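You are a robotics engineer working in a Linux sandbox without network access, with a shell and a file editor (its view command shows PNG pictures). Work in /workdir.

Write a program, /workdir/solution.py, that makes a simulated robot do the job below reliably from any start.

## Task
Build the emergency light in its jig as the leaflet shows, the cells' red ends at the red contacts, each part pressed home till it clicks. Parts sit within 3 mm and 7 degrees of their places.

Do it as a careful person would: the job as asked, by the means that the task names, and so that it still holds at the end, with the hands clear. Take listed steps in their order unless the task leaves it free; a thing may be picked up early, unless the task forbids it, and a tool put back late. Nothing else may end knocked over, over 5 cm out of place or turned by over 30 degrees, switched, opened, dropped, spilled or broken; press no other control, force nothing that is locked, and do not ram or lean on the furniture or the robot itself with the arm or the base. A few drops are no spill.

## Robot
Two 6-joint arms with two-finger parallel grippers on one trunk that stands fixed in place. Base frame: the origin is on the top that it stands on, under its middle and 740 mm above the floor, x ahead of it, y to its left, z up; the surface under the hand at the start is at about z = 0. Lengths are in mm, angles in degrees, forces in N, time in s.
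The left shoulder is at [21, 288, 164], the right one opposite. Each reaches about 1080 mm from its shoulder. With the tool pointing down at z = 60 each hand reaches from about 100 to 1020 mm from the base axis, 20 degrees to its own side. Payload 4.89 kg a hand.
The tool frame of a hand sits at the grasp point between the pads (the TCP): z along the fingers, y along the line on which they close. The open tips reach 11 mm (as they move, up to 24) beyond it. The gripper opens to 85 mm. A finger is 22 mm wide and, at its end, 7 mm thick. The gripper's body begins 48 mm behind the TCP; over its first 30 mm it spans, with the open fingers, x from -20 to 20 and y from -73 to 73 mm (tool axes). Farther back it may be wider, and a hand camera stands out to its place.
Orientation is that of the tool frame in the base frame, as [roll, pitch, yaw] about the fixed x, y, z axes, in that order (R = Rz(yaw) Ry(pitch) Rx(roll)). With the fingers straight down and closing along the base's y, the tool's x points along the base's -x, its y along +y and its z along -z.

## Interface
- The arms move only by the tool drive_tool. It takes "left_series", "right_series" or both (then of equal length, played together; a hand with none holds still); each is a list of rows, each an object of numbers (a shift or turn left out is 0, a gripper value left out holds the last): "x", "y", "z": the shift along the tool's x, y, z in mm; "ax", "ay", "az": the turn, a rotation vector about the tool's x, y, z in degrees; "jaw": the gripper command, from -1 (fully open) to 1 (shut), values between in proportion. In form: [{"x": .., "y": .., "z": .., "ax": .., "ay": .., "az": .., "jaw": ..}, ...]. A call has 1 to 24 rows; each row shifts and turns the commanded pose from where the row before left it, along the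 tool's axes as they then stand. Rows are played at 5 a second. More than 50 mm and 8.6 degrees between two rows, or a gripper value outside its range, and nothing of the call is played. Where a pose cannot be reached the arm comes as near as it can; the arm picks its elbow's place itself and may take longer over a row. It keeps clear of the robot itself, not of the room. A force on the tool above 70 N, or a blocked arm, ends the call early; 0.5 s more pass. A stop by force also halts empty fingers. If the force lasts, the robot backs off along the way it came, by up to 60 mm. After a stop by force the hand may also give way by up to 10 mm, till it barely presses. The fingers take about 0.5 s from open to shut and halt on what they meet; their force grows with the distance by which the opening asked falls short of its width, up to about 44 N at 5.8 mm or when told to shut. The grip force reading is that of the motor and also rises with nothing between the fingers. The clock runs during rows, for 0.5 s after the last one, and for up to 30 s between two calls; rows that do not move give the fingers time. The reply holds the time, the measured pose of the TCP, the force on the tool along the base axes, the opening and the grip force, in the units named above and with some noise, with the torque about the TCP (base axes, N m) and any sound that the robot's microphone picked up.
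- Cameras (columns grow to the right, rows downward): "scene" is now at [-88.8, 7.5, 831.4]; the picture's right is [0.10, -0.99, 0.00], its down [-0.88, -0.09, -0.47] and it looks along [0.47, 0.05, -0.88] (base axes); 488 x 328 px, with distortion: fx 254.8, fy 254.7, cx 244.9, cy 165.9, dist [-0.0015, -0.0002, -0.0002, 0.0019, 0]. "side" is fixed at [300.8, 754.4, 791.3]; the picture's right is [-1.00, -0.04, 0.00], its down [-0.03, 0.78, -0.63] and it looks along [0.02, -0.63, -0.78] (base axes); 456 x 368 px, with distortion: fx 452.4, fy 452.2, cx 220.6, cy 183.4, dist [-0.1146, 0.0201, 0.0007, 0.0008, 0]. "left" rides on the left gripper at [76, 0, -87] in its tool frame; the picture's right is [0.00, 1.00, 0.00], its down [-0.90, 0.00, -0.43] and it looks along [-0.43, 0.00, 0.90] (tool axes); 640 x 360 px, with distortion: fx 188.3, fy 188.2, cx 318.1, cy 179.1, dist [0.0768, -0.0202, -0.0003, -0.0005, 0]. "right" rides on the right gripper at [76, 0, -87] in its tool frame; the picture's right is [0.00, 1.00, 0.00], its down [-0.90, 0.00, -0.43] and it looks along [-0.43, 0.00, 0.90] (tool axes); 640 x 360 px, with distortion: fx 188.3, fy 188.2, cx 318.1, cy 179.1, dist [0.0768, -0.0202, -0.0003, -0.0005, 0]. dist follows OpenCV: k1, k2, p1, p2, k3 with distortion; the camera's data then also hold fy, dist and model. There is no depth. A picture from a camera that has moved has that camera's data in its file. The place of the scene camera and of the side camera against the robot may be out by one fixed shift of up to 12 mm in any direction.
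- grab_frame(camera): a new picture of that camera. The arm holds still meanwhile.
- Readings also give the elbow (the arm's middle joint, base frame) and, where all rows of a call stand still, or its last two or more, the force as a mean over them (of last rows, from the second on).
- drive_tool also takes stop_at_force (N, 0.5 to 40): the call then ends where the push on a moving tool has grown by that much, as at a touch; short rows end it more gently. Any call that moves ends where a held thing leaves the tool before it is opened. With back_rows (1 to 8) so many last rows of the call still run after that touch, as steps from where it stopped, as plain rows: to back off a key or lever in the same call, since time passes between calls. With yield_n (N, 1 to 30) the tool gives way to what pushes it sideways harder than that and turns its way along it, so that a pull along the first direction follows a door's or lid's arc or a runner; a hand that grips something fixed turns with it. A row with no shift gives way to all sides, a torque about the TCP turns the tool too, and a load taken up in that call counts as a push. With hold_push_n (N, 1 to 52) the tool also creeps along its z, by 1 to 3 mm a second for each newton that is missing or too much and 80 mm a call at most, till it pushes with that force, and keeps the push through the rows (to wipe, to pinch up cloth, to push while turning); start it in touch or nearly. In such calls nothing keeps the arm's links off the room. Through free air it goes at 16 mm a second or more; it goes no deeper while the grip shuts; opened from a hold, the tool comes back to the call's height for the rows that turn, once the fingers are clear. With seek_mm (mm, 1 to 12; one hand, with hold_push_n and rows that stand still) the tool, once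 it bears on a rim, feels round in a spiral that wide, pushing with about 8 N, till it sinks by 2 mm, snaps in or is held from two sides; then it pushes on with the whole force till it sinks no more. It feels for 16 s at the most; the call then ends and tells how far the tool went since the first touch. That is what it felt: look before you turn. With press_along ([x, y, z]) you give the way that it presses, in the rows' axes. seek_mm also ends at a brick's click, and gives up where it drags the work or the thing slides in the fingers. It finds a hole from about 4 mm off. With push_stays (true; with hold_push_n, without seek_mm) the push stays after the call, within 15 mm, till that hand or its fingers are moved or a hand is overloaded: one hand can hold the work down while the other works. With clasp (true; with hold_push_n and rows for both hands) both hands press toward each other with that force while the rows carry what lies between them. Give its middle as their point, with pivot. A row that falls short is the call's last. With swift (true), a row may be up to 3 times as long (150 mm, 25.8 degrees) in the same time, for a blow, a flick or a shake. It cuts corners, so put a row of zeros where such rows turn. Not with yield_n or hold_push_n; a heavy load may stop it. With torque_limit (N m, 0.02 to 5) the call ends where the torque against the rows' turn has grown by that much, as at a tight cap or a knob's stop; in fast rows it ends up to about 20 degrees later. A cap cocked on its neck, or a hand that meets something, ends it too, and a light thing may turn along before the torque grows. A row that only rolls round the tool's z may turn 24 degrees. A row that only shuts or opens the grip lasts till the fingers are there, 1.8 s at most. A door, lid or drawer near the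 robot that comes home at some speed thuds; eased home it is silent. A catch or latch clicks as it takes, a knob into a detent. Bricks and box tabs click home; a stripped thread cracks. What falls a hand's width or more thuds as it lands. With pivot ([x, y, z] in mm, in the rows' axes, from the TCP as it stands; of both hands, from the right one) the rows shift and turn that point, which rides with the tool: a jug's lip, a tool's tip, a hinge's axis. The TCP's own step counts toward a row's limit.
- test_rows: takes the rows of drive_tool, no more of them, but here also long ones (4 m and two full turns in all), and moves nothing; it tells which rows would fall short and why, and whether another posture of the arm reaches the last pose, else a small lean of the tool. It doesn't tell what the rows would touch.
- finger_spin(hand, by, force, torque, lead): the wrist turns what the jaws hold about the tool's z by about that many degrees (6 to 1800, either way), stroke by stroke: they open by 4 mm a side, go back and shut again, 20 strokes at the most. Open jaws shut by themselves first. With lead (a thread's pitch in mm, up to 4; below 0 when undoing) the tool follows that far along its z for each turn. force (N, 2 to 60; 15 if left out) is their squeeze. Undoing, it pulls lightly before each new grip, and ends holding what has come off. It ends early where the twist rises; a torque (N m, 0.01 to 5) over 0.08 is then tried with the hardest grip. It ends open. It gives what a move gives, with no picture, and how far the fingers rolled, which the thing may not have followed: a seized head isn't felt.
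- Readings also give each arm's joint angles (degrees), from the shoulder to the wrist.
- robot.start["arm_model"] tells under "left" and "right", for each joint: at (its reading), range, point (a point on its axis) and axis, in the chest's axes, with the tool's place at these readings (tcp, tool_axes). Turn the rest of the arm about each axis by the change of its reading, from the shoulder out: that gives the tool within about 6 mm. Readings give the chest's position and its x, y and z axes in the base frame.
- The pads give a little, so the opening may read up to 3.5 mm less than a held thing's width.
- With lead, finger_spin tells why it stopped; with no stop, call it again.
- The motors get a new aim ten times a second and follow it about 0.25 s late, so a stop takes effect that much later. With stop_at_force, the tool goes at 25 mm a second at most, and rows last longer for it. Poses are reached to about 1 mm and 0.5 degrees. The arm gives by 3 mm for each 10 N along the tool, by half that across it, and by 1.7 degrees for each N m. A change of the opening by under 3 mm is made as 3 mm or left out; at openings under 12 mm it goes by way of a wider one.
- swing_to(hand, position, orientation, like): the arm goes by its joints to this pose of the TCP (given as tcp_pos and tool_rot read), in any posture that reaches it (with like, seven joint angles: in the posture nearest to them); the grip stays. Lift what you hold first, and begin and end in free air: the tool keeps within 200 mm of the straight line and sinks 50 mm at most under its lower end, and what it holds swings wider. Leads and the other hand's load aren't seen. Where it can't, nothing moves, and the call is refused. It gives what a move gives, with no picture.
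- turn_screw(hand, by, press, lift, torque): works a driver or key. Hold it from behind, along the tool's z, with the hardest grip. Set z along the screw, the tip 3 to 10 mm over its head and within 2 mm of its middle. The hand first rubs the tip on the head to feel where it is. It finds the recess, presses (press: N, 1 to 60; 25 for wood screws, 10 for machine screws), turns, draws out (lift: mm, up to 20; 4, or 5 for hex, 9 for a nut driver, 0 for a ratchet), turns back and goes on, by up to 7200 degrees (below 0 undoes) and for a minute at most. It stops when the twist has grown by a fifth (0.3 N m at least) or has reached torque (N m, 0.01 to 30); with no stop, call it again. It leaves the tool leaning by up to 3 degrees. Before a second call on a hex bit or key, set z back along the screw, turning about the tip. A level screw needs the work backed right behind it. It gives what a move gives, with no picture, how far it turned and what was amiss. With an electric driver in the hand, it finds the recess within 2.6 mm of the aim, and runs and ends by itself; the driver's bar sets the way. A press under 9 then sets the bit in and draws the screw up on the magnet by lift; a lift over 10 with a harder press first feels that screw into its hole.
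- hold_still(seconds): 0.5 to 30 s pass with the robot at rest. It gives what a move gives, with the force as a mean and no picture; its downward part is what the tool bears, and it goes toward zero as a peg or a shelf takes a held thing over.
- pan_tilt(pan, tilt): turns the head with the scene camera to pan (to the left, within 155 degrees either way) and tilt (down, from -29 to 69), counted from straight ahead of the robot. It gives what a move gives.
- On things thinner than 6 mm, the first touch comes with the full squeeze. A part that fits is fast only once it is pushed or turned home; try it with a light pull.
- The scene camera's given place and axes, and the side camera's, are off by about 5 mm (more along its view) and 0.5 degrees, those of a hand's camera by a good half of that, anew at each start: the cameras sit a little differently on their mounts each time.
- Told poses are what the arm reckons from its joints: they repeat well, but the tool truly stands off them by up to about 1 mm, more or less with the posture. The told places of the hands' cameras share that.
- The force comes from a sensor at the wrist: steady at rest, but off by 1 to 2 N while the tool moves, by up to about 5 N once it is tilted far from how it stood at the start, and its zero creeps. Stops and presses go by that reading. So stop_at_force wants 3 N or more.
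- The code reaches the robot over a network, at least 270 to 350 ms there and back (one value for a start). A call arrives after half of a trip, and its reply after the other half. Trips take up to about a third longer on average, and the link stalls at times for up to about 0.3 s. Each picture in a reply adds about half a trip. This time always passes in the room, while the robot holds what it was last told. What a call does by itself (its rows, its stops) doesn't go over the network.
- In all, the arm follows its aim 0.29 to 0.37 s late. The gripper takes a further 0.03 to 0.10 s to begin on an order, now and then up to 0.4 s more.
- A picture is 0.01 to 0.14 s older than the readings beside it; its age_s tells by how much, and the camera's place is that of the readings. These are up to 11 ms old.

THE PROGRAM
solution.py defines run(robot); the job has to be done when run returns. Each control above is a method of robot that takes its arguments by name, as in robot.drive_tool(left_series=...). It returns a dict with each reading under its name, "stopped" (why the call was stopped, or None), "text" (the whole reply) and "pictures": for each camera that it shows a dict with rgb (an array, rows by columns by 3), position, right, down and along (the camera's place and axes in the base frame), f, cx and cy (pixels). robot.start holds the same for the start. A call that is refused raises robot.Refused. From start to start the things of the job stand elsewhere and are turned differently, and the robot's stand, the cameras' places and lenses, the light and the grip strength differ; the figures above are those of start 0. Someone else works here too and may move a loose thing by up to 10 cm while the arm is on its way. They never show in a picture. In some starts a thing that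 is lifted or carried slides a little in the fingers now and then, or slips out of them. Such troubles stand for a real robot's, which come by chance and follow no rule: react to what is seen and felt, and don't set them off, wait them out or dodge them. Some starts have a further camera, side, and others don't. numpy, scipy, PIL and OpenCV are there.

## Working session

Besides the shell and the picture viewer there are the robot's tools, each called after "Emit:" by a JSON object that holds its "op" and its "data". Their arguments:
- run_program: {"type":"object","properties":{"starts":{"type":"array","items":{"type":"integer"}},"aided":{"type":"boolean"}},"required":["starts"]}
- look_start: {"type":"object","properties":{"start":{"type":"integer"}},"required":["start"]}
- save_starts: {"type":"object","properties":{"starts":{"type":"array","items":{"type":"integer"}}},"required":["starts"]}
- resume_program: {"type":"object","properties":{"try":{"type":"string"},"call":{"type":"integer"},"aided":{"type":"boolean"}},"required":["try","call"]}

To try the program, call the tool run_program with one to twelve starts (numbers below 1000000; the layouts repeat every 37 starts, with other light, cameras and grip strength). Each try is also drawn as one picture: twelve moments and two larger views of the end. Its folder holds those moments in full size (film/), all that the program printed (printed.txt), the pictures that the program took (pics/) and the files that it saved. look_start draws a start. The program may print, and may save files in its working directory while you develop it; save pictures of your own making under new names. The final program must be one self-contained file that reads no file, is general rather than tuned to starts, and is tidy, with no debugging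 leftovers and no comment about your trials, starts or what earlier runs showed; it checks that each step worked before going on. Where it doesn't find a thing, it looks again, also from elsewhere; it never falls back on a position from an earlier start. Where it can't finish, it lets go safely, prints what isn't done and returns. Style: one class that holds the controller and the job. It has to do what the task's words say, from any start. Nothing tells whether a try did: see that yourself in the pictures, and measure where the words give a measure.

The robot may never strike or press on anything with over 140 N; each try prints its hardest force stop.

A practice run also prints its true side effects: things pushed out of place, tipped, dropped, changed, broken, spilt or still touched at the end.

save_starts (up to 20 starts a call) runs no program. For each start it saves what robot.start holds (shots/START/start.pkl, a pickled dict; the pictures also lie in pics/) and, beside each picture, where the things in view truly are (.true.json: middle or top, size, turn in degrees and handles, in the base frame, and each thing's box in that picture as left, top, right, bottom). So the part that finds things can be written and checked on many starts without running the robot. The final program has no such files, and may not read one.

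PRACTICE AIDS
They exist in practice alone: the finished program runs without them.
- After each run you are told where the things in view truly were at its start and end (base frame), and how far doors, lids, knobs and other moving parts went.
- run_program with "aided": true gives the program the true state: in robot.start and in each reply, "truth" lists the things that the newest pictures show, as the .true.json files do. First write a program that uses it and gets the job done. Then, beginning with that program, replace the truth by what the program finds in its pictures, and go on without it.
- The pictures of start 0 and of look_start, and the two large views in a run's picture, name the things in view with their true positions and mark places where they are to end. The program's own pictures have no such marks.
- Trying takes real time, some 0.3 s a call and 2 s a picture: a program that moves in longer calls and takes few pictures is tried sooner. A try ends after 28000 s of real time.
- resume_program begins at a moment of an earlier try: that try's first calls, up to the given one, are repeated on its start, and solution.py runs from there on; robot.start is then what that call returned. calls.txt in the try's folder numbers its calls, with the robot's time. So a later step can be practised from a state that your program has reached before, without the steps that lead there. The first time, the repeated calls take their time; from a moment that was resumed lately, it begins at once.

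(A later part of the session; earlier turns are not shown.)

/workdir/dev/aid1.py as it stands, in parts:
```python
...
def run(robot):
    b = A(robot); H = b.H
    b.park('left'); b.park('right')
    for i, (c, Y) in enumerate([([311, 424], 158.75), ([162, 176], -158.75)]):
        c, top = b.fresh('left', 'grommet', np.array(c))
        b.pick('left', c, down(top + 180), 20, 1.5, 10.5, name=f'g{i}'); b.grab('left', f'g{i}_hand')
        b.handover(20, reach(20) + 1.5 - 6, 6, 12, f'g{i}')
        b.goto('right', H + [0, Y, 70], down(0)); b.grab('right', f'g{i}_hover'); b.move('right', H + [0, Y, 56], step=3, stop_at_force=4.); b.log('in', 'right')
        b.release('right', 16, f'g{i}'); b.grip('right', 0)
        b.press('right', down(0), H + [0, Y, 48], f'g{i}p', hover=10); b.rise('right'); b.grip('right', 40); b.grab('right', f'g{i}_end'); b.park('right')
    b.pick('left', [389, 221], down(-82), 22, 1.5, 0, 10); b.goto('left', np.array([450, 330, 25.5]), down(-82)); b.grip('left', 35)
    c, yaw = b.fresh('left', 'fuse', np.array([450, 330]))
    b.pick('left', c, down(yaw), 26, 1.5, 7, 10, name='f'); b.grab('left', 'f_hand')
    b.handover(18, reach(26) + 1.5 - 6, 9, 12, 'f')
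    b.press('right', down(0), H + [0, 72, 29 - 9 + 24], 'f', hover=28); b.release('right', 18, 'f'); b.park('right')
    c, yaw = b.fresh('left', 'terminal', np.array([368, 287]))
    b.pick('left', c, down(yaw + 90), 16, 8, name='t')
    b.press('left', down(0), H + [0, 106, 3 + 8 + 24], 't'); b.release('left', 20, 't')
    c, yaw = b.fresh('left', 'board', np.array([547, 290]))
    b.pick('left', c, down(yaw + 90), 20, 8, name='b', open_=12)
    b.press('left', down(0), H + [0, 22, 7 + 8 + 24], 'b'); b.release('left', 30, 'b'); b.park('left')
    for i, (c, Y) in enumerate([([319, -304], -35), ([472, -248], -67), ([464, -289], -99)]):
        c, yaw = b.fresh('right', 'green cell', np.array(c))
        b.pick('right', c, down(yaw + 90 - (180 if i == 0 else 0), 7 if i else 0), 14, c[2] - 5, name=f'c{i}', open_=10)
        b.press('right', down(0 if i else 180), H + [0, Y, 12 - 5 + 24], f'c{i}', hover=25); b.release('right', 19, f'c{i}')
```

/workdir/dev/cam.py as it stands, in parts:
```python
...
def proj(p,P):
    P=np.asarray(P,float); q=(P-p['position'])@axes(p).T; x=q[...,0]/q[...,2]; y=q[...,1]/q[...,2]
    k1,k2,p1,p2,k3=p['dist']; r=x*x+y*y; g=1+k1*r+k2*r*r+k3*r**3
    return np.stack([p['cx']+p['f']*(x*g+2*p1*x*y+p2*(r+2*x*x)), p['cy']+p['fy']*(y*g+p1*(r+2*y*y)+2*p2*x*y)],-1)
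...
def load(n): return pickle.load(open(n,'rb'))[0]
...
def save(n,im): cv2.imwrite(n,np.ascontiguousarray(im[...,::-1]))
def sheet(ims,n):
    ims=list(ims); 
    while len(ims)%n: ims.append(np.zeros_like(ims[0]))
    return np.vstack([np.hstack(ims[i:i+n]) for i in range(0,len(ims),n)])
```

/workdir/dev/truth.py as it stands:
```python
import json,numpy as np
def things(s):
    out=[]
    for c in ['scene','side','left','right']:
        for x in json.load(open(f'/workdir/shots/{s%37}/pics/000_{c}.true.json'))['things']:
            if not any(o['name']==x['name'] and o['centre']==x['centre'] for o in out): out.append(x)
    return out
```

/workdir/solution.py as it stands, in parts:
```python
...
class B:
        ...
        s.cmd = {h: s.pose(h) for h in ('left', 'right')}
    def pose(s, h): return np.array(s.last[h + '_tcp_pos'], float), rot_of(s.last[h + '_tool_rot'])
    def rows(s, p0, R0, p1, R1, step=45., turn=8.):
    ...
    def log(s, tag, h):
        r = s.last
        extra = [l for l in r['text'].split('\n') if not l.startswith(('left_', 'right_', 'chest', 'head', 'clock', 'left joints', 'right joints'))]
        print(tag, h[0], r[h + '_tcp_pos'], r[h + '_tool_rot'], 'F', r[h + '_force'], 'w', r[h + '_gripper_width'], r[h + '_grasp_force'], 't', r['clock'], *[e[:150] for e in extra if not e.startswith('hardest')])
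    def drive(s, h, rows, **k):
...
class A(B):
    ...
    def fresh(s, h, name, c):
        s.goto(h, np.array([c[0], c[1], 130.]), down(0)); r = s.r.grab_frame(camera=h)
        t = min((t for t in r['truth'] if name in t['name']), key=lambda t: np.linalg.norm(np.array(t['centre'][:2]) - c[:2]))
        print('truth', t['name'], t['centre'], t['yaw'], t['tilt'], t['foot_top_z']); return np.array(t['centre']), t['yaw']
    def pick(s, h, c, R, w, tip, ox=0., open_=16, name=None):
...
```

View /workdir/pics/a.png

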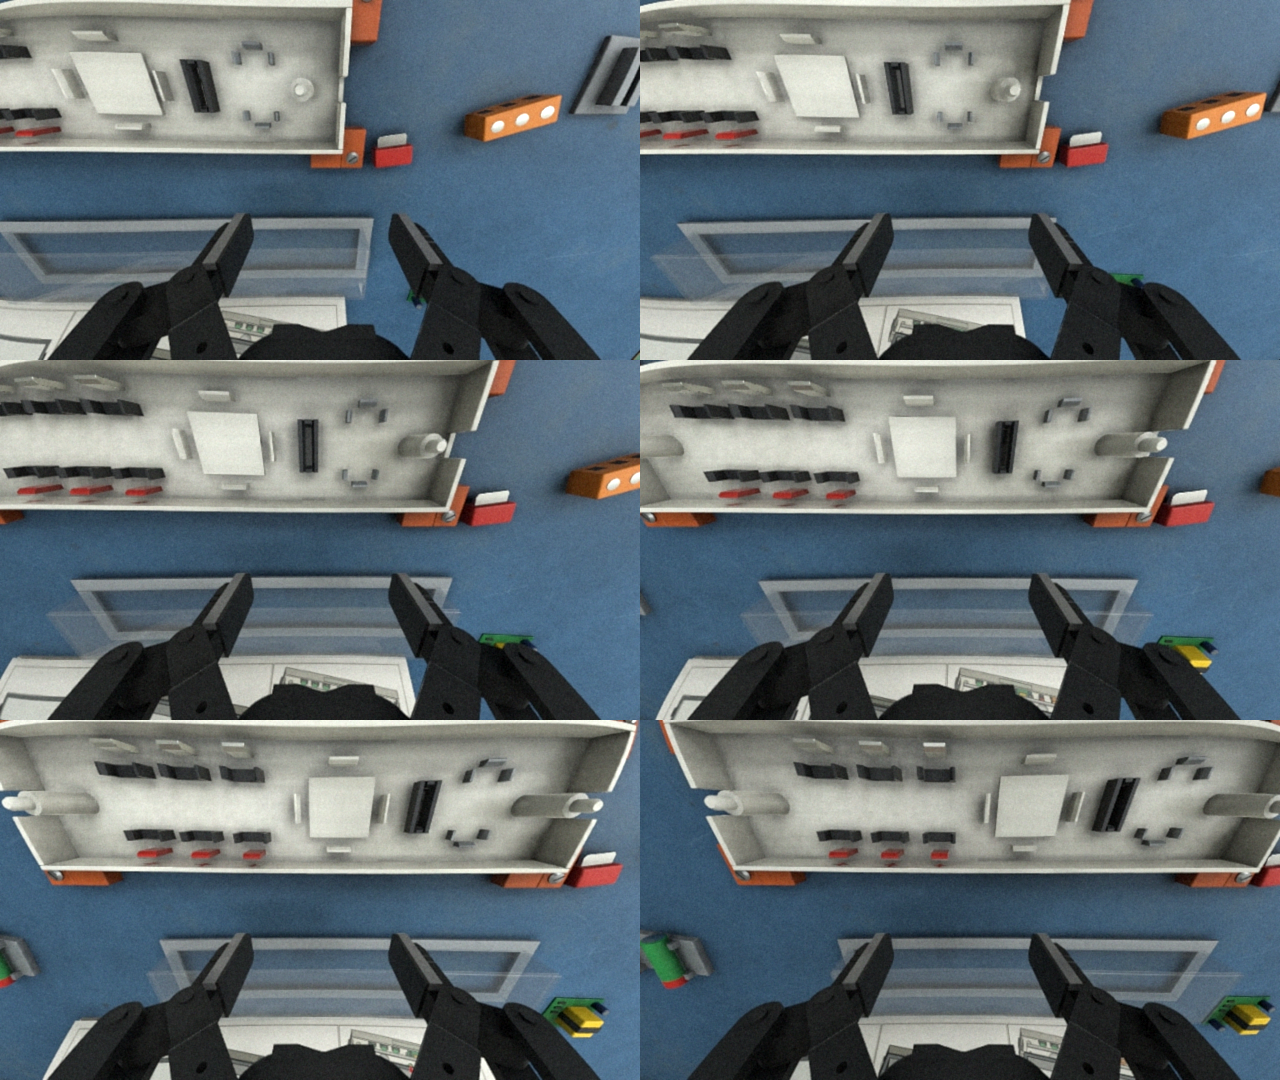

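View /workdir/pics/b.png

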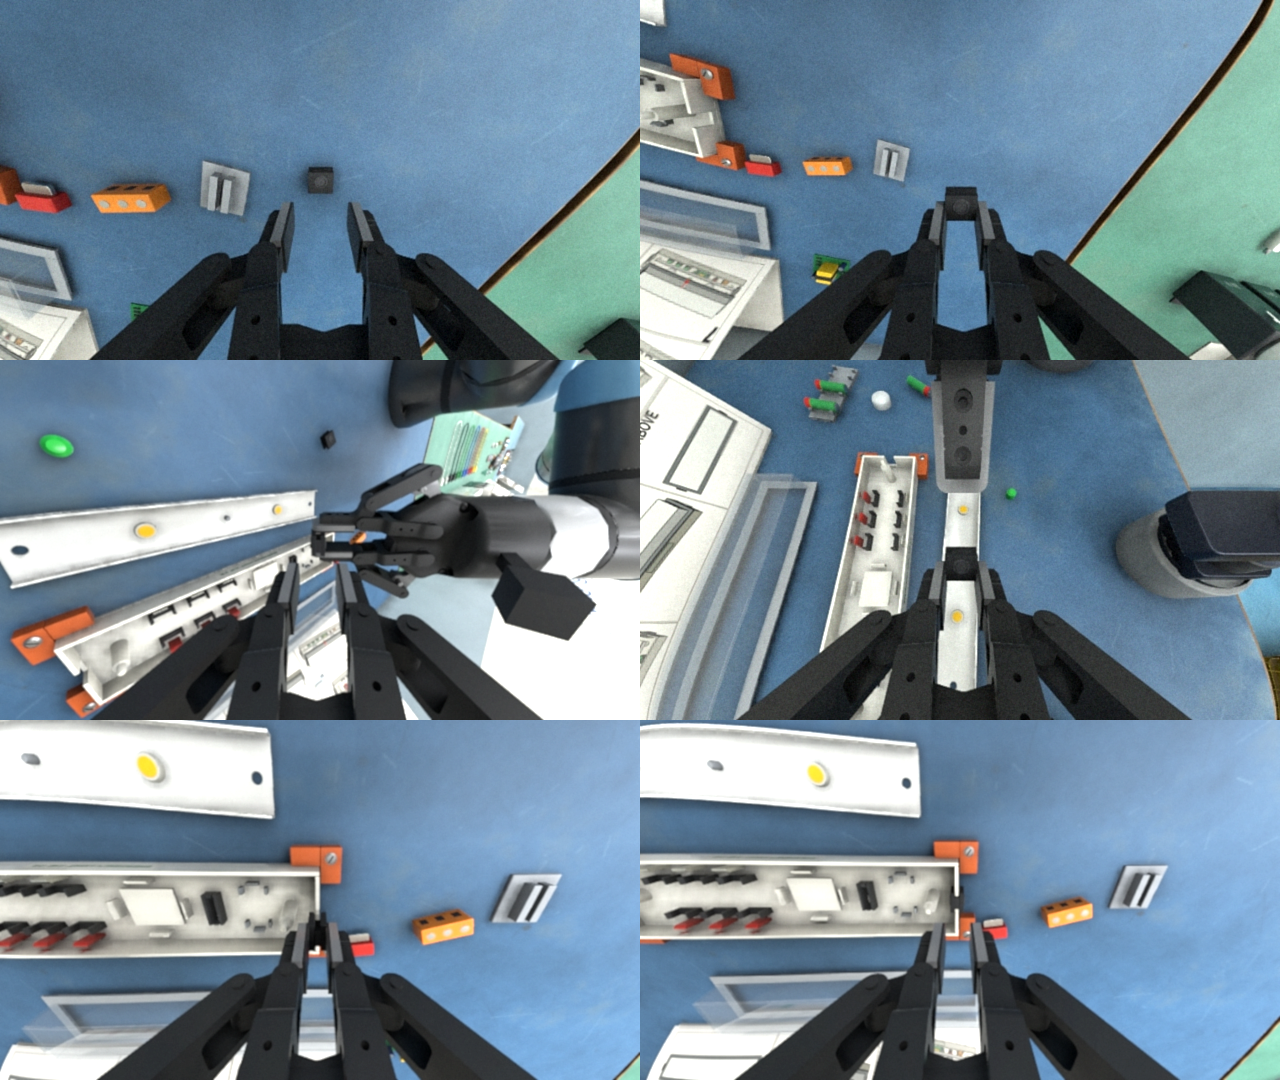

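```bash
cd /workdir/dev; cat > lay.py <<'E'
from truth import *
import cv2
ims=[]
col={'white led strip':(255,255,255),'green cell':(0,200,0),'charger board':(0,220,220),'red fuse':(0,0,255),'terminal block':(0,140,255),'cable grommet':(0,0,0),'opal dome':(230,230,230),'pilot cap':(100,255,100),'clear cover':(200,170,150),'emergency light leaflet':(190,190,190),'cell rest':(110,110,110),'emergency light housing':(200,220,220)}
k=.26
def px(p): return (int((700-p[1])*k),int((760-p[0])*k))
for s in range(37):
    im=np.full((int(830*k),int(1400*k),3),(150,100,70),np.uint8); T=things(s)
    H=[t for t in T if 'housing' in t['name']]
    for c,r in [((60,420),75),((60,-420),75),((0,0),50)]: cv2.circle(im,px(c),int(r*k),(60,60,60),-1)
    for t in sorted(T,key=lambda t:-t['size'][0]*t['size'][1]):
        a,b=t['size'][:2]
        if t['tilt']>45: a=t['size'][2]
        y=np.radians(t['yaw']); R=np.array([[np.cos(y),-np.sin(y)],[np.sin(y),np.cos(y)]])
        P=np.array([[a,b],[a,-b],[-a,-b],[-a,b]])/2@R.T+t['centre'][:2]
        cv2.fillPoly(im,[np.array([px(p) for p in P])],col.get(t['name'],(255,0,255)))
    if H: cv2.line(im,px((760,H[0]['centre'][1]-600)),px((-70,H[0]['centre'][1]-600)),(0,0,0),1)
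    cv2.putText(im,str(s),(2,14),0,.5,(255,255,255)); im[-1]=0; im[:,-1]=0
    ims.append(im)
from cam import sheet
cv2.imwrite('../pics/a.png',sheet(ims[:20],4)); cv2.imwrite('../pics/b.png',sheet(ims[20:],4))
E
python lay.py
```

```text
(no output)
```

View /workdir/pics/a.png

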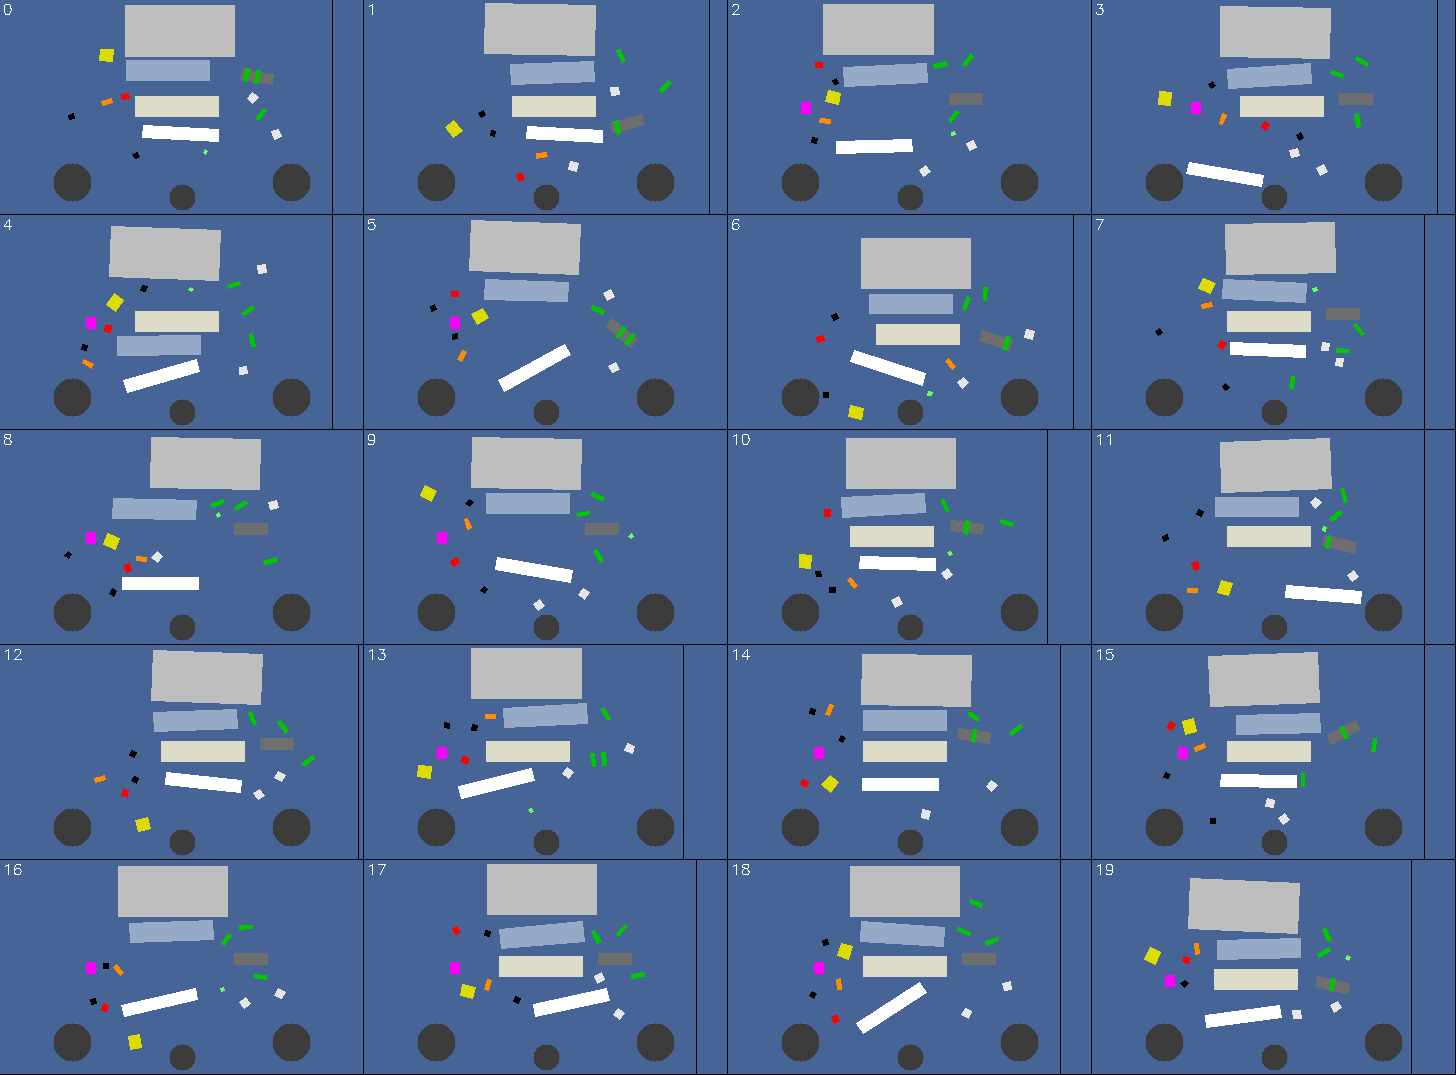

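View /workdir/pics/b.png

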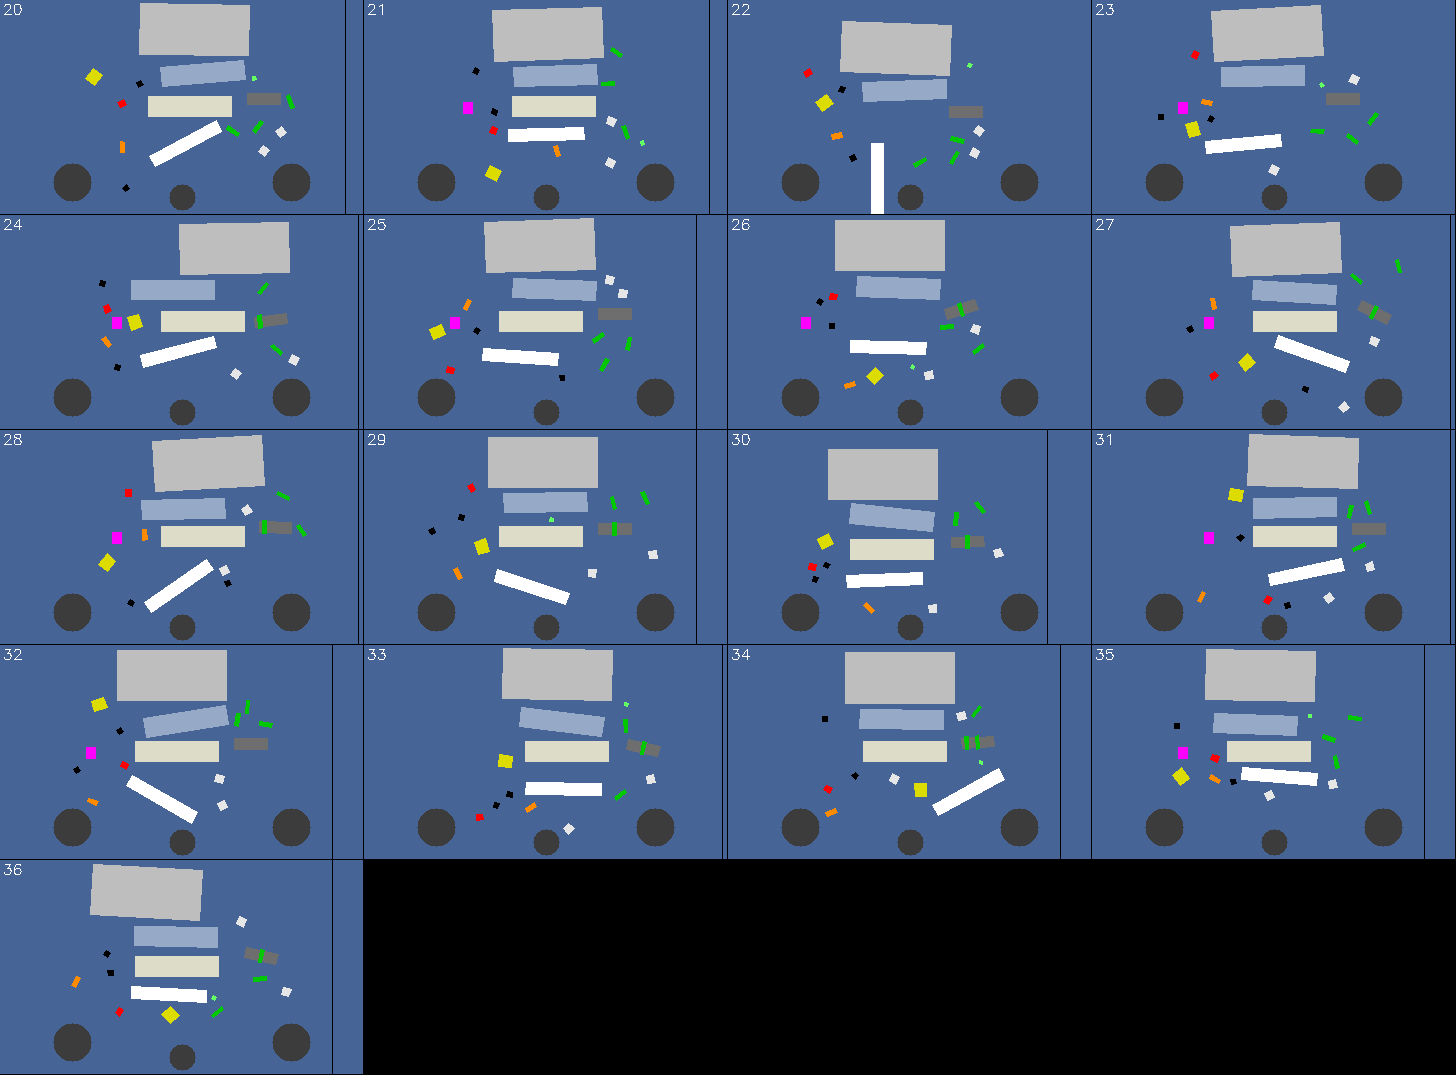

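```bash
cd /workdir/dev; python -c "
from cam import *
import pickle
R='../runs/'
s=pickle.load(open('../shots/3/start.pkl','rb'))
a=cv2.resize(s['pictures']['side']['rgb'],None,fx=2,fy=2,interpolation=cv2.INTER_CUBIC)
b=cv2.resize(s['pictures']['scene']['rgb'],None,fx=2,fy=2,interpolation=cv2.INTER_CUBIC)
o=np.zeros((736,912+976,3),np.uint8); o[:,:912]=a; o[:656,912:]=b
save('../pics/a.png',np.clip(o*1.3,0,255).astype(np.uint8))
d=pickle.load(open(R+'009_start0/g0_ho_r.pkl','rb')); p=d[0]; P,Rm=d[2]['left']
im=cv2.resize(np.clip(p['rgb']*1.5,0,255).astype(np.uint8),None,fx=2.5,fy=2.5,interpolation=cv2.INTER_CUBIC)
def box(c,A,h,col):
    import itertools
    S=np.array(list(itertools.product((-1,1),repeat=3)))
    V=(c+(S*h)@A)@Rm.T+P; u=(proj(p,V)+.5)*2.5-.5
    for i in range(8):
        for j in range(i):
            if (S[i]!=S[j]).sum()==1: cv2.line(im,tuple(u[i].astype(int)),tuple(u[j].astype(int)),col,1)
A=np.array([[0,1,0],[-.9,0,-.43],[-.43,0,.9]])
box(np.array([76,0,-87])-A[2]*14,A,np.array([21,21,12]),(255,0,0))
box(np.array([0,0,-63]),np.eye(3),np.array([20,73,15]),(0,255,0))
for y in (-1,1):
    box(np.array([0,y*13.5,24-3.5]),np.eye(3),np.array([11,3.5,3.5]),(255,255,0))
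    box(np.array([0,y*16.5,24-22]),np.eye(3),np.array([11,6.5,15]),(255,255,0))
save('../pics/b.png',im)
"
```

```text
(no output)
```

View /workdir/pics/a.png

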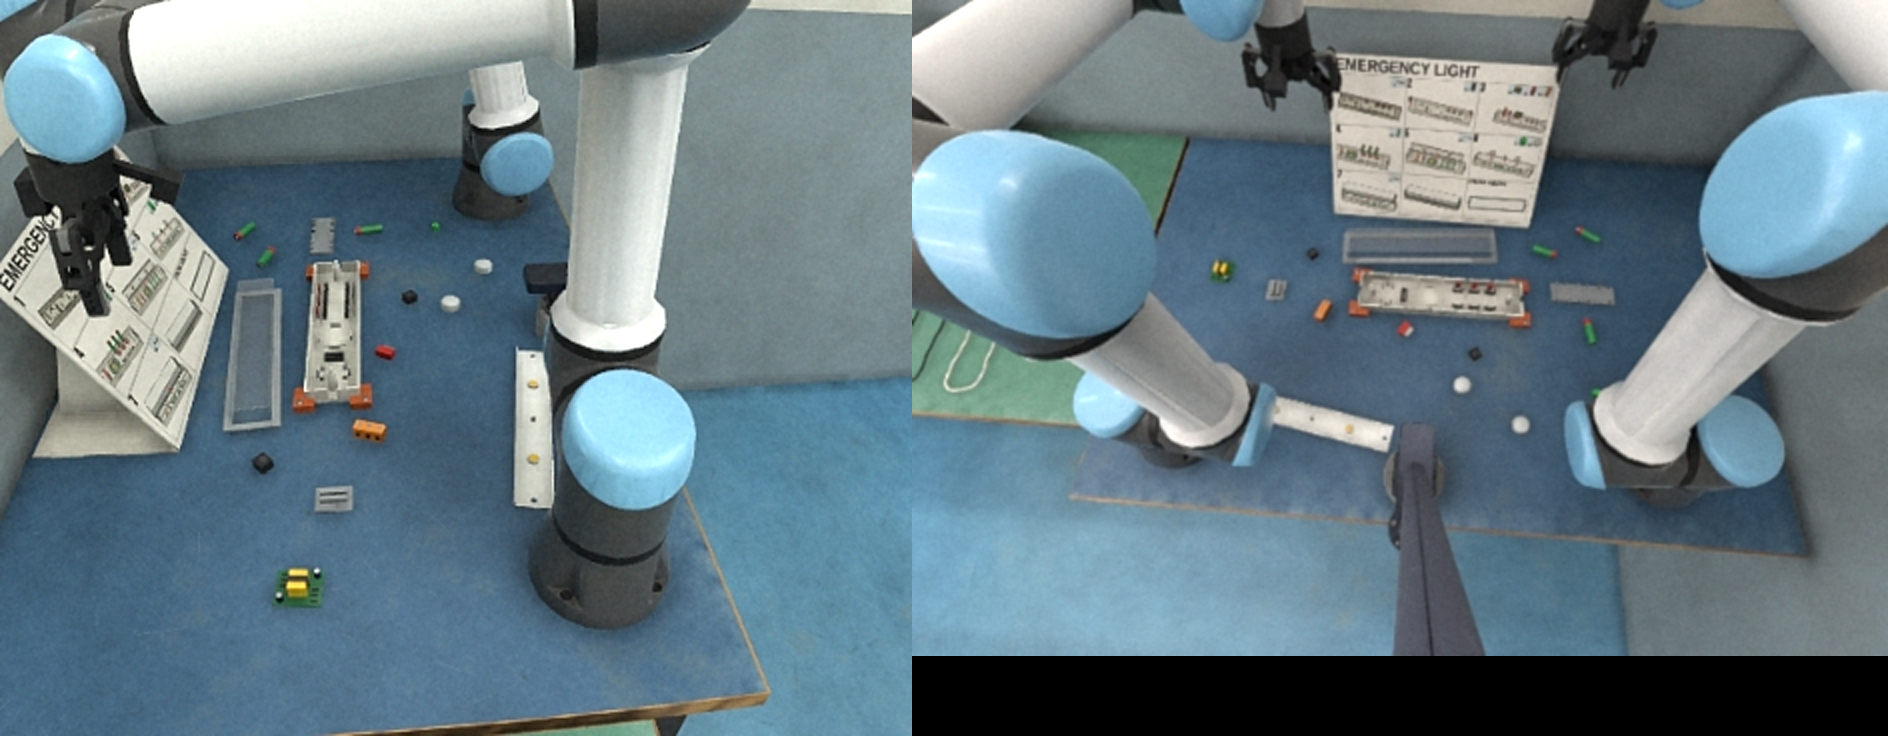

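View /workdir/pics/b.png

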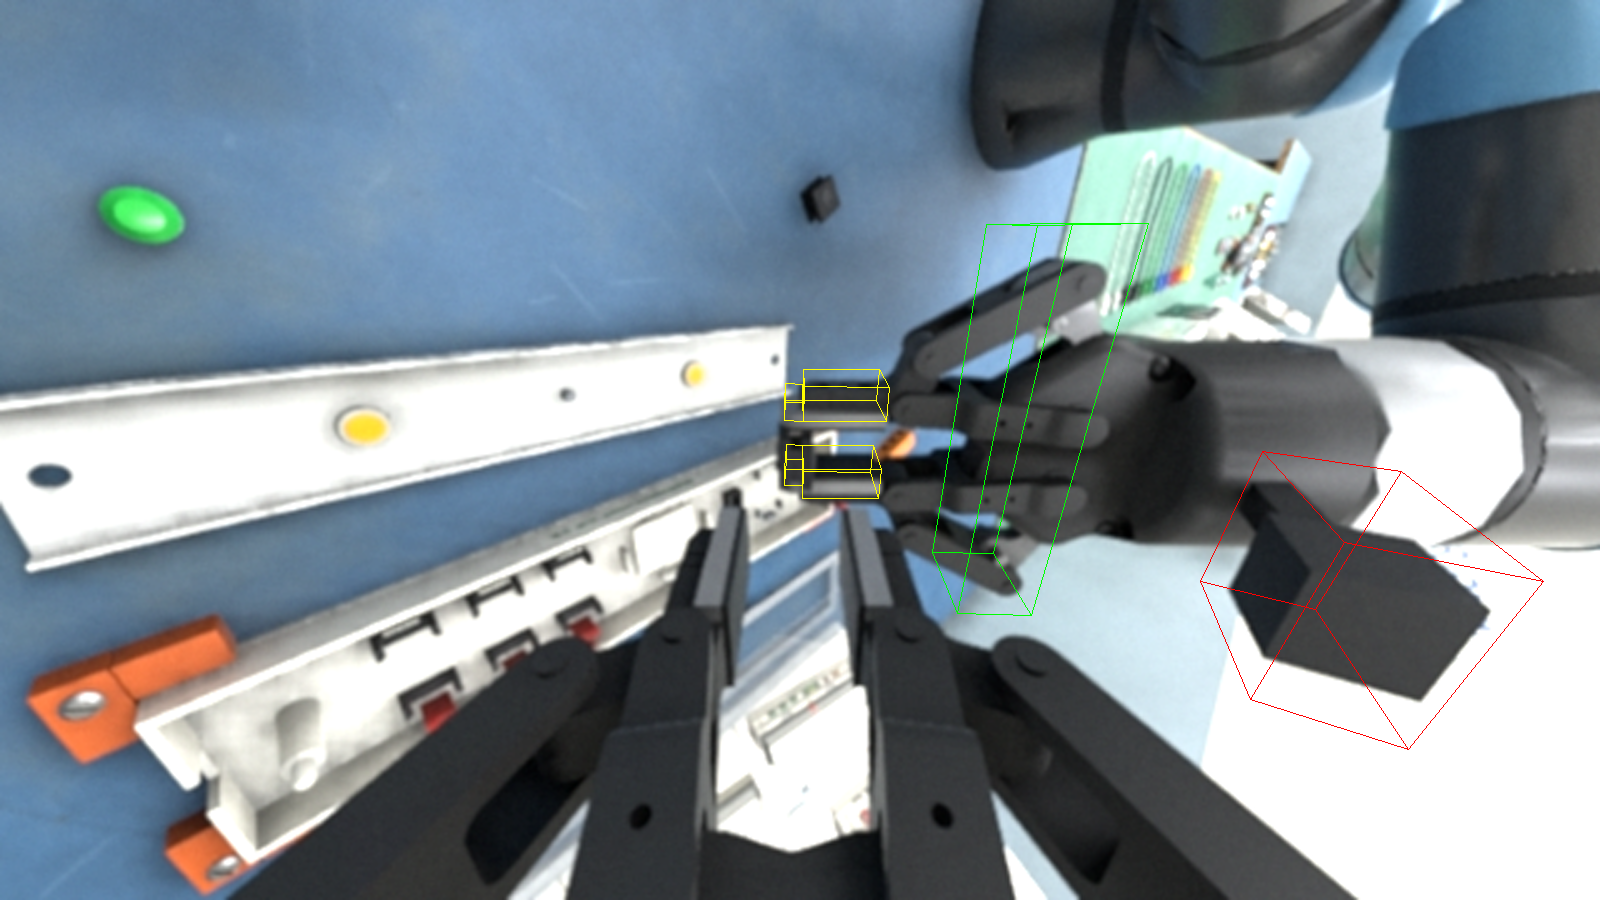

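```bash
cd /workdir/dev; cat > m0.py <<'E'
import itertools
from types import SimpleNamespace as Record

import cv2
import numpy as np
from scipy.spatial.transform import Rotation

HANDS = ('left', 'right')
SIDE = {'left': -1, 'right': 1}
UPPER_ARM, FOREARM, OFFSET, WRIST, FLANGE = 425., 392., 134., 100., 242.
UP = np.array([0., 0., 1.])


def pose(x=0., y=0., z=0., yaw=0., pitch=0., roll=0.):
    T = np.eye(4)
    T[:3, :3] = Rotation.from_euler('xyz', [roll, pitch, yaw], degrees=True).as_matrix()
    T[:3, 3] = x, y, z
    return T


def apply(T, points):
    return np.asarray(points) @ T[:3, :3].T + T[:3, 3]


def shifted(T, by):
    T = T.copy()
    T[:3, 3] += by
    return T


inv = np.linalg.inv
DOWN = pose(pitch=180)


def tip_reach(width):
    return 24 - 57.15 * (1 - np.sqrt(1 - (width / 114.3 - .087) ** 2))


def jaw(width):
    return float(np.clip(1 - width / 42.5, -1, 1))


def hand_spheres(width):
    """Spheres (x, y, z, radius) in the tool frame that cover fingers, linkage and camera."""
    tip, half = tip_reach(width), width / 2
    finger = [(x, half + 3.5, tip - z, 3.5) for x in (-7.5, -3.75, 0, 3.75, 7.5) for z in (3.5, 8)]
    finger += [(x, half + 6.5, tip - z, 6.5) for x in (-5, 0, 5) for z in (14, 23, 32)]
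    finger += [(x, half + y, tip - 46, 12) for x in (-8, 8) for y in (9, 21)]
    finger += [(0, half / 2 + 42, -42, 15), (0, 52 + half / 5, -62, 16), (0, half / 2 + 12, -50, 20)]
    finger = np.array(finger)
    return np.vstack([finger, finger * [1, -1, 1, 1], [(82, 0, -99, 25), (55, 0, -100, 15)]])


class Job:
    def __init__(self, robot):
        self.robot = robot
        self.reading = robot.start
        chest = np.array(robot.start['chest position'])
        self.base = {h: chest + robot.start['arm_model'][h]['point'][0] for h in HANDS}
        self.boxes = []
        self.held = {h: None for h in HANDS}
        self.heard = ''

    def tcp(self, hand):
        return pose(*self.reading[hand + '_tcp_pos'], *self.reading[hand + '_tool_rot'][::-1])

    def width(self, hand):
        return self.reading[hand + '_gripper_width']

    def posture(self, hand, T):
        """Heading, wrist radius, TCP height and the three wrist angles of a tool pose."""
        w = T[:3, 3] - FLANGE * T[:3, 2] - self.base[hand]
        radius = np.sqrt(max(w[0] ** 2 + w[1] ** 2 - OFFSET ** 2, 1.))
        heading = np.degrees(np.arctan2(w[1], w[0]) - np.arctan2(SIDE[hand] * OFFSET, radius))
        heading = (heading + 180) % 360 - 180
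        wrist = Rotation.from_matrix((pose(yaw=-heading) @ T @ DOWN)[:3, :3]).as_euler('YXZ', degrees=True)
        return np.r_[heading, radius, T[2, 3], wrist]

    def links(self, hand, postures):
        """Tool poses, spheres of the arm's links, and whether the joints allow the postures."""
        S = np.atleast_2d(postures)
        heading, pitch = np.radians(S[:, 0]), np.radians(S[:, 3])
        out = np.c_[np.cos(heading), np.sin(heading), 0 * heading]
        across = SIDE[hand] * np.cross(UP, out)
        R = (Rotation.from_rotvec(np.outer(heading, UP)) * Rotation.from_euler('YXZ', S[:, 3:], degrees=True)).as_matrix() @ DOWN[:3, :3]
        base, along = self.base[hand], R[:, :, 2]
        height = S[:, 2] - FLANGE * along[:, 2] - base[2]
        a, b = S[:, 1] - WRIST * np.cos(pitch), height + WRIST * np.sin(pitch)
        span = np.hypot(a, b)
        rise = np.arctan2(b, a) + np.arccos(np.clip((UPPER_ARM ** 2 + span ** 2 - FOREARM ** 2) / (2 * UPPER_ARM * span), -1, 1))
        elbow = base + UPPER_ARM * (out * np.cos(rise)[:, None] + np.outer(np.sin(rise), UP))
        wrist = base + out * a[:, None] + np.outer(b, UP)
        centre = base + out * S[:, 1:2] + np.outer(height, UP) + OFFSET * across
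        T = np.tile(np.eye(4), (len(S), 1, 1))
        T[:, :3, :3], T[:, :3, 3] = R, centre + FLANGE * along
        fore = np.degrees(np.arctan2((wrist - elbow)[:, 2], a - UPPER_ARM * np.cos(rise)))
        bend = (90 - fore) % 360 - S[:, 3]
        allowed = ((abs(S[:, 0]) < 166) & (S[:, 1] > 60) & (span > 135) & (span < 795) & (rise < np.radians(180))
                   & (bend > -62) & (bend < 268) & (abs(S[:, 4]) < 72) & (abs(S[:, 5]) < 171))
        foot = base + 0 * out
        parts = [(foot + UP * z, r) for z, r in ((-150, 76), (-110, 68), (-70, 62), (-25, 62), (20, 62))]
        parts += [(foot + across * d, 62) for d in (55, 105, 155)]
        parts += [(foot + (elbow - foot) * t + across * 138, 53) for t in np.linspace(.12, .9, 8)]
        parts += [(elbow + across * d, 58) for d in (20, 80, 145)]
        parts += [(elbow + (wrist - elbow) * t + across * 7, 41) for t in np.linspace(.12, .92, 9)]
        parts += [(wrist + across * d, 43) for d in (-12, 35, 85, 134)]
        parts += [((wrist + across * OFFSET + centre) / 2, 43)]
        parts += [(centre + along * d, r) for d, r in ((-20, 43), (20, 43), (60, 43), (95, 42), (130, 42), (160, 40))]
        return T, np.stack([p for p, _ in parts], 1), np.array([r for _, r in parts], float), allowed

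    def rows(self, poses):
        rows = []
        for a, b in zip(poses, poses[1:]):
            step = inv(a) @ b
            values = np.r_[step[:3, 3], Rotation.from_matrix(step[:3, :3]).as_rotvec(degrees=True)]
            rows.append(dict(zip(('x', 'y', 'z', 'ax', 'ay', 'az'), map(float, values))))
        return rows

    def sweep(self, hand, a, b, step=45., turn=8.):
        """Postures from a to b, spaced so that each pair makes one row."""
        T = self.links(hand, np.linspace(a, b, 13))[0]
        length = 12 * np.linalg.norm(np.diff(T[:, :3, 3], axis=0), axis=1).max()
        angle = 12 * np.degrees(Rotation.from_matrix(T[:-1, :3, :3].transpose(0, 2, 1) @ T[1:, :3, :3]).magnitude().max())
        return np.linspace(a, b, 1 + int(np.ceil(max(length / step, angle / turn, 1))))

    def drive(self, hand, rows, **options):
        for i in range(0, len(rows), 24):
            self.reading = self.robot.drive_tool(**{hand + '_series': rows[i:i + 24]}, **options)
            self.heard += ' '.join(line for line in self.reading['text'].splitlines() if 'heard' in line)
            if self.reading['stopped']:
                return False
        return True

    def line(self, a, b, step, turn=8.):
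        spin = Rotation.from_matrix(a[:3, :3].T @ b[:3, :3]).as_rotvec()
        move = b[:3, 3] - a[:3, 3]
        count = int(np.ceil(max(np.linalg.norm(move) / step, np.degrees(np.linalg.norm(spin)) / turn, 1)))
        poses = [shifted(a, move * t) for t in np.linspace(0, 1, count + 1)]
        for T, t in zip(poses, np.linspace(0, 1, count + 1)):
            T[:3, :3] = a[:3, :3] @ Rotation.from_rotvec(spin * t).as_matrix()
        return poses

    def move(self, hand, T, step=20., rest=1, **options):
        return self.drive(hand, self.rows(self.line(self.tcp(hand), T, step)) + [{'x': 0.}] * rest, **options)

    def grip(self, hand, width):
        self.drive(hand, [{'jaw': jaw(width)}])
        return self.width(hand)
E
cat > t0.py <<'E'

import pickle
class T0(Job):
    H = pose(350, 20, 0)
    def log(s, tag, h):
        r = s.reading
        extra = [l for l in r['text'].split('\n') if not l.startswith(('left_', 'right_', 'chest', 'head', 'clock', 'left joints', 'right joints', 'hardest'))]
        print(tag, r[h + '_tcp_pos'], r[h + '_tool_rot'], 'F', r[h + '_force'], 'w', r[h + '_gripper_width'], 't', r['clock'], *[e[:110] for e in extra])
    def go(s, h, T, z=110, w=None):
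        a, b = s.posture(h, s.tcp(h)), s.posture(h, T); Z = max(z, a[2], b[2])
        a1, b1 = a.copy(), b.copy(); a1[2] = b1[2] = Z; rows = []
        for u, v in ((a, a1), (a1, b1), (b1, b)):
            if abs(u - v).max() > .5: rows += s.rows(s.links(h, s.sweep(h, u, v))[0]) + [{'x': 0.}]
        if w is not None: rows[0]['jaw'] = jaw(w)
        s.drive(h, rows)
        if np.linalg.norm(s.tcp(h)[:3, 3] - T[:3, 3]) > 4: s.log('SHORT', h)
    def grab(s, h, name):
        r = s.robot.grab_frame(camera=h)
        pickle.dump((r['pictures'][h], r.get('truth'), {k: s.tcp(k) for k in HANDS}, {k: s.width(k) for k in HANDS}), open(name + '.pkl', 'wb')); return r['truth']
    def fresh(s, h, name, c):
        s.go(h, pose(c[0], c[1], 130) @ DOWN); tr = s.robot.grab_frame(camera=h)['truth']
        t = min((t for t in tr if name in t['name']), key=lambda t: np.linalg.norm(np.array(t['centre'][:2]) - c[:2]))
        print('truth', t['name'], t['centre'], t['yaw'], t['tilt']); return np.array(t['centre']), t['yaw']
    def show(s, tr, name, c):
        t = min((t for t in tr if name in t['name']), key=lambda t: np.linalg.norm(np.array(t['centre'][:2]) - c[:2]))
        print('   now', t['name'], t['centre'], t['yaw'], t['tilt'], t['foot_top_z'])
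    def pick(s, h, T, w, name=None):
        s.go(h, T @ pose(z=-35) if name else shifted(T, UP * 30), w=w)
        if name: s.grab(h, name + '_pre')
        s.move(h, T @ pose(z=-4)); s.move(h, T); s.log('at', h); s.grip(h, 0); s.log('grip', h); s.move(h, shifted(T, UP * 40))
    def put(s, h, T, w):
        s.go(h, shifted(T, UP * 20)); s.move(h, shifted(T, UP * .7), step=8); s.grip(h, w); s.move(h, shifted(T, UP * 40))
    def press(s, h, T, depths=(5, 9, 13, 16)):
        s.go(h, shifted(T, UP * 14), w=0, z=90); s.move(h, shifted(T, UP * 9)); s.move(h, shifted(T, -UP * 3), step=2, stop_at_force=4.); s.log('touch', h)
        d0 = 0; s.heard = ''
        for d in depths:
            s.drive(h, [dict(z=(d - d0) / 2)] * 2 + [dict(x=0.)] * 2); d0 = d; s.log(f'  press {d}', h)
            if 'snap' in s.heard: break
        s.drive(h, [dict(z=-20)] * 2 + [dict(x=0.)]); s.log('up', h)

def run(robot):
    s = T0(robot); H = s.H
    print(robot.start['left_elbow'], s.links('left', s.posture('left', s.tcp('left')))[1][0, 18])
    s.go('right', pose(400, -300, 400) @ DOWN); s.go('left', pose(400, 330, 330) @ DOWN); h = 'left'
    def upright(kind, c, top, width, tipz, seat, tilt, name, off=0.):
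        # stage with the top toward -y*sign, then pick tilted
        sign = 1 if seat[1] > 0 else -1
        G = pose(0, 4.2, tipz) @ pose(roll=-tilt) @ pose(yaw=-90) @ DOWN @ pose(z=-tip_reach(width))
        lying = pose(*c[:2], 6, yaw=top + 90) @ pose(roll=90)
        print(name, 'tool', np.round((lying @ G)[:3], 2).tolist())
        s.pick(h, lying @ G, width + 10, name); s.grab(h, name + '_hand')
        T = H @ pose(*seat, yaw=0 if sign > 0 else 180) @ pose(y=off) @ G
        s.go(h, shifted(T, UP * 26), z=90); s.move(h, shifted(T, UP * 22)); s.log('hover', h); s.show(s.grab(h, name + '_hover'), kind, T[:3, 3])
        print('   target', np.round(T[:3, 3], 1))
        s.move(h, shifted(T, UP * 1), step=2.5, stop_at_force=4.); s.log('touch', h); s.show(s.grab(h, name + '_in'), kind, T[:3, 3])
        s.grip(h, width + 7); s.move(h, s.tcp(h) @ pose(z=-35)); s.show(s.grab(h, name + '_left'), kind, T[:3, 3])
    def stage(kind, c, turn, width, top, spot):
        c, yaw = s.fresh(h, kind, np.array(c))
        T = pose(c[0], c[1], 1.5 + tip_reach(width), yaw + turn) @ DOWN
        s.pick(h, T, width + 10); print('   w', s.width(h))
        return c, yaw, T
    for i, (c0, Y, off) in enumerate([([311, 424], 158.75, 0), ([162, 176], -158.75, 1.5)]):
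        c, yaw = s.fresh(h, 'grommet', np.array(c0) + [0, 0] if i == 0 else np.array([200, 150]))
        k = [k for k in (0, 180, 90, -90) if abs(s.posture(h, pose(c[0], c[1], 25, yaw + k) @ DOWN)[5]) < 120][0]
        s.pick(h, pose(c[0], c[1], 25.5, yaw + k) @ DOWN, 30)
        s.put(h, pose(440, 400, 25.5, 180 + k if abs(s.posture(h, pose(440, 400, 25, 180 + k) @ DOWN)[5]) < 165 else 150 + k) @ DOWN, 30)
        c, yaw = s.fresh(h, 'grommet', np.array([440, 400]))
        upright('grommet', c, yaw, 20, 1.5, (0, Y, 15), 33, f'g{i}', off)
        s.press(h, H @ pose(0, Y, 24.5 + 24) @ DOWN); s.show(s.grab(h, f'g{i}_done'), 'grommet', np.array([350, 20 + Y]))
    for n in range(2):
        c, yaw = s.fresh(h, 'fuse', np.array([389, 221]))
        s.pick(h, pose(c[0], c[1] + 3, 25.5, yaw + 90) @ DOWN, 32)
        if s.width(h) > 10: break
    s.put(h, pose(440, 400, 25.5, 60) @ DOWN, 32)
    c, yaw = s.fresh(h, 'fuse', np.array([440, 400]))
    upright('fuse', c, yaw + 180, 26, 2, (0, 72, 15), 33, 'f')
    s.press(h, H @ pose(0, 72, 26 + 24) @ DOWN); s.show(s.grab(h, 'f_done'), 'fuse', np.array([350, 92]))
    c, yaw = s.fresh(h, 'strip', np.array([248, 4]))
    s.pick(h, pose(c[0], c[1], 1.5 + tip_reach(46), yaw) @ DOWN, 58)
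    T = H @ pose(0, 0, 31 + 1.5 + tip_reach(46), -90) @ DOWN
    s.go(h, shifted(T, UP * 20)); s.move(h, shifted(T, UP * 14)); s.move(h, shifted(T, -UP * 3), step=2.5, stop_at_force=4.); s.log('touch', h)
    s.grip(h, 56); s.move(h, shifted(T, UP * 50)); s.show(s.grab(h, 's_left'), 'strip', c)
    for Y in (118, -118, 30):
        s.press(h, H @ pose(0, Y, 33.5 + 24) @ DOWN); s.show(s.grab(h, f's_{Y}'), 'strip', c)
    s.go(h, pose(400, 330, 200) @ DOWN)
E
cat m0.py t0.py > ../solution.py; python - <<'E'
import pickle,sys
sys.path.insert(0,'.')
from m0 import *
st=pickle.load(open('../shots/0/start.pkl','rb'))
j=Job(Record(start=st))
for h in HANDS:
    S=j.posture(h,j.tcp(h)); T,P,r,ok=j.links(h,S); print(S,ok,np.abs(T[0]-j.tcp(h)).max(),P[0,18],st[h+'_elbow'],len(r))
G = pose(0, 4.2, 1.5) @ pose(roll=-33) @ pose(yaw=-90) @ DOWN @ pose(z=-tip_reach(20))
print(np.round(G,2)); L=pose(440,400,6,yaw=180+90)@pose(roll=90); print(np.round(L,2)); print(np.round(L@G,2)); print(j.posture('left',L@G), j.links('left',j.posture('left',L@G))[3])
for yaw in (0,180): 
    T=pose(350,20+159*(1 if yaw==0 else -1),15,yaw)@G; print(j.posture('left',T),j.links('left',j.posture('left',T))[3])
E
```

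```text
[-1.62872201e+01  5.42971242e+02  3.05400000e+02 -6.36110936e-15
  0.00000000e+00  1.62872201e+01] [ True] 5.684341886080802e-14 [ 70.15112933 266.00081955 585.60277118] [109.0, 398.0, 585.9] 39
[-8.08221538e+00  5.69898654e+02  2.60700000e+02 -1.27125568e-01
 -1.83954084e-01  8.08224492e+00] [ True] 5.684341886080802e-14 [ 165.31147569 -288.48580899  580.17462443] [145.8, -425.2, 579.8] 39
[[-0.    1.    0.   -0.  ]
 [ 0.84  0.   -0.54 17.15]
 [-0.54 -0.   -0.84 21.44]
 [ 0.    0.    0.    1.  ]]
[[ -0.   0.  -1. 440.]
 [ -1.  -0.   0. 400.]
 [  0.   1.   0.   6.]
 [  0.   0.   0.   1.]]
[[  0.54  -0.     0.84 418.56]
 [  0.    -1.    -0.   400.  ]
 [  0.84   0.    -0.54  23.15]
 [  0.     0.     0.     1.  ]]
[ 51.39745107  81.38850608  23.1506424  -43.85303216 -40.95112045
 145.69837583] [False]
[   8.52400122  273.05421994   36.44224049    5.49821438  -32.58994114
 -100.13239664] [ True]
[-57.64333908 753.18249397  36.44224049  28.74811637  16.94683784
 152.01618762] [ True]
```

```bash
cd /workdir/dev; python - <<'E'
s=open('t0.py').read()
s=s.replace("pose(440, 400, 25.5, 180 + k if abs(s.posture(h, pose(440, 400, 25, 180 + k) @ DOWN)[5]) < 165 else 150 + k)","pose(430, 400, 25.5, 20 + k)").replace("pose(440, 400, 25.5, 60)","pose(430, 400, 25.5, -70)").replace("[440, 400]","[430, 400]")
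open('t0.py','w').write(s)
E
cat m0.py t0.py > ../solution.py
```

```text
(no output)
```

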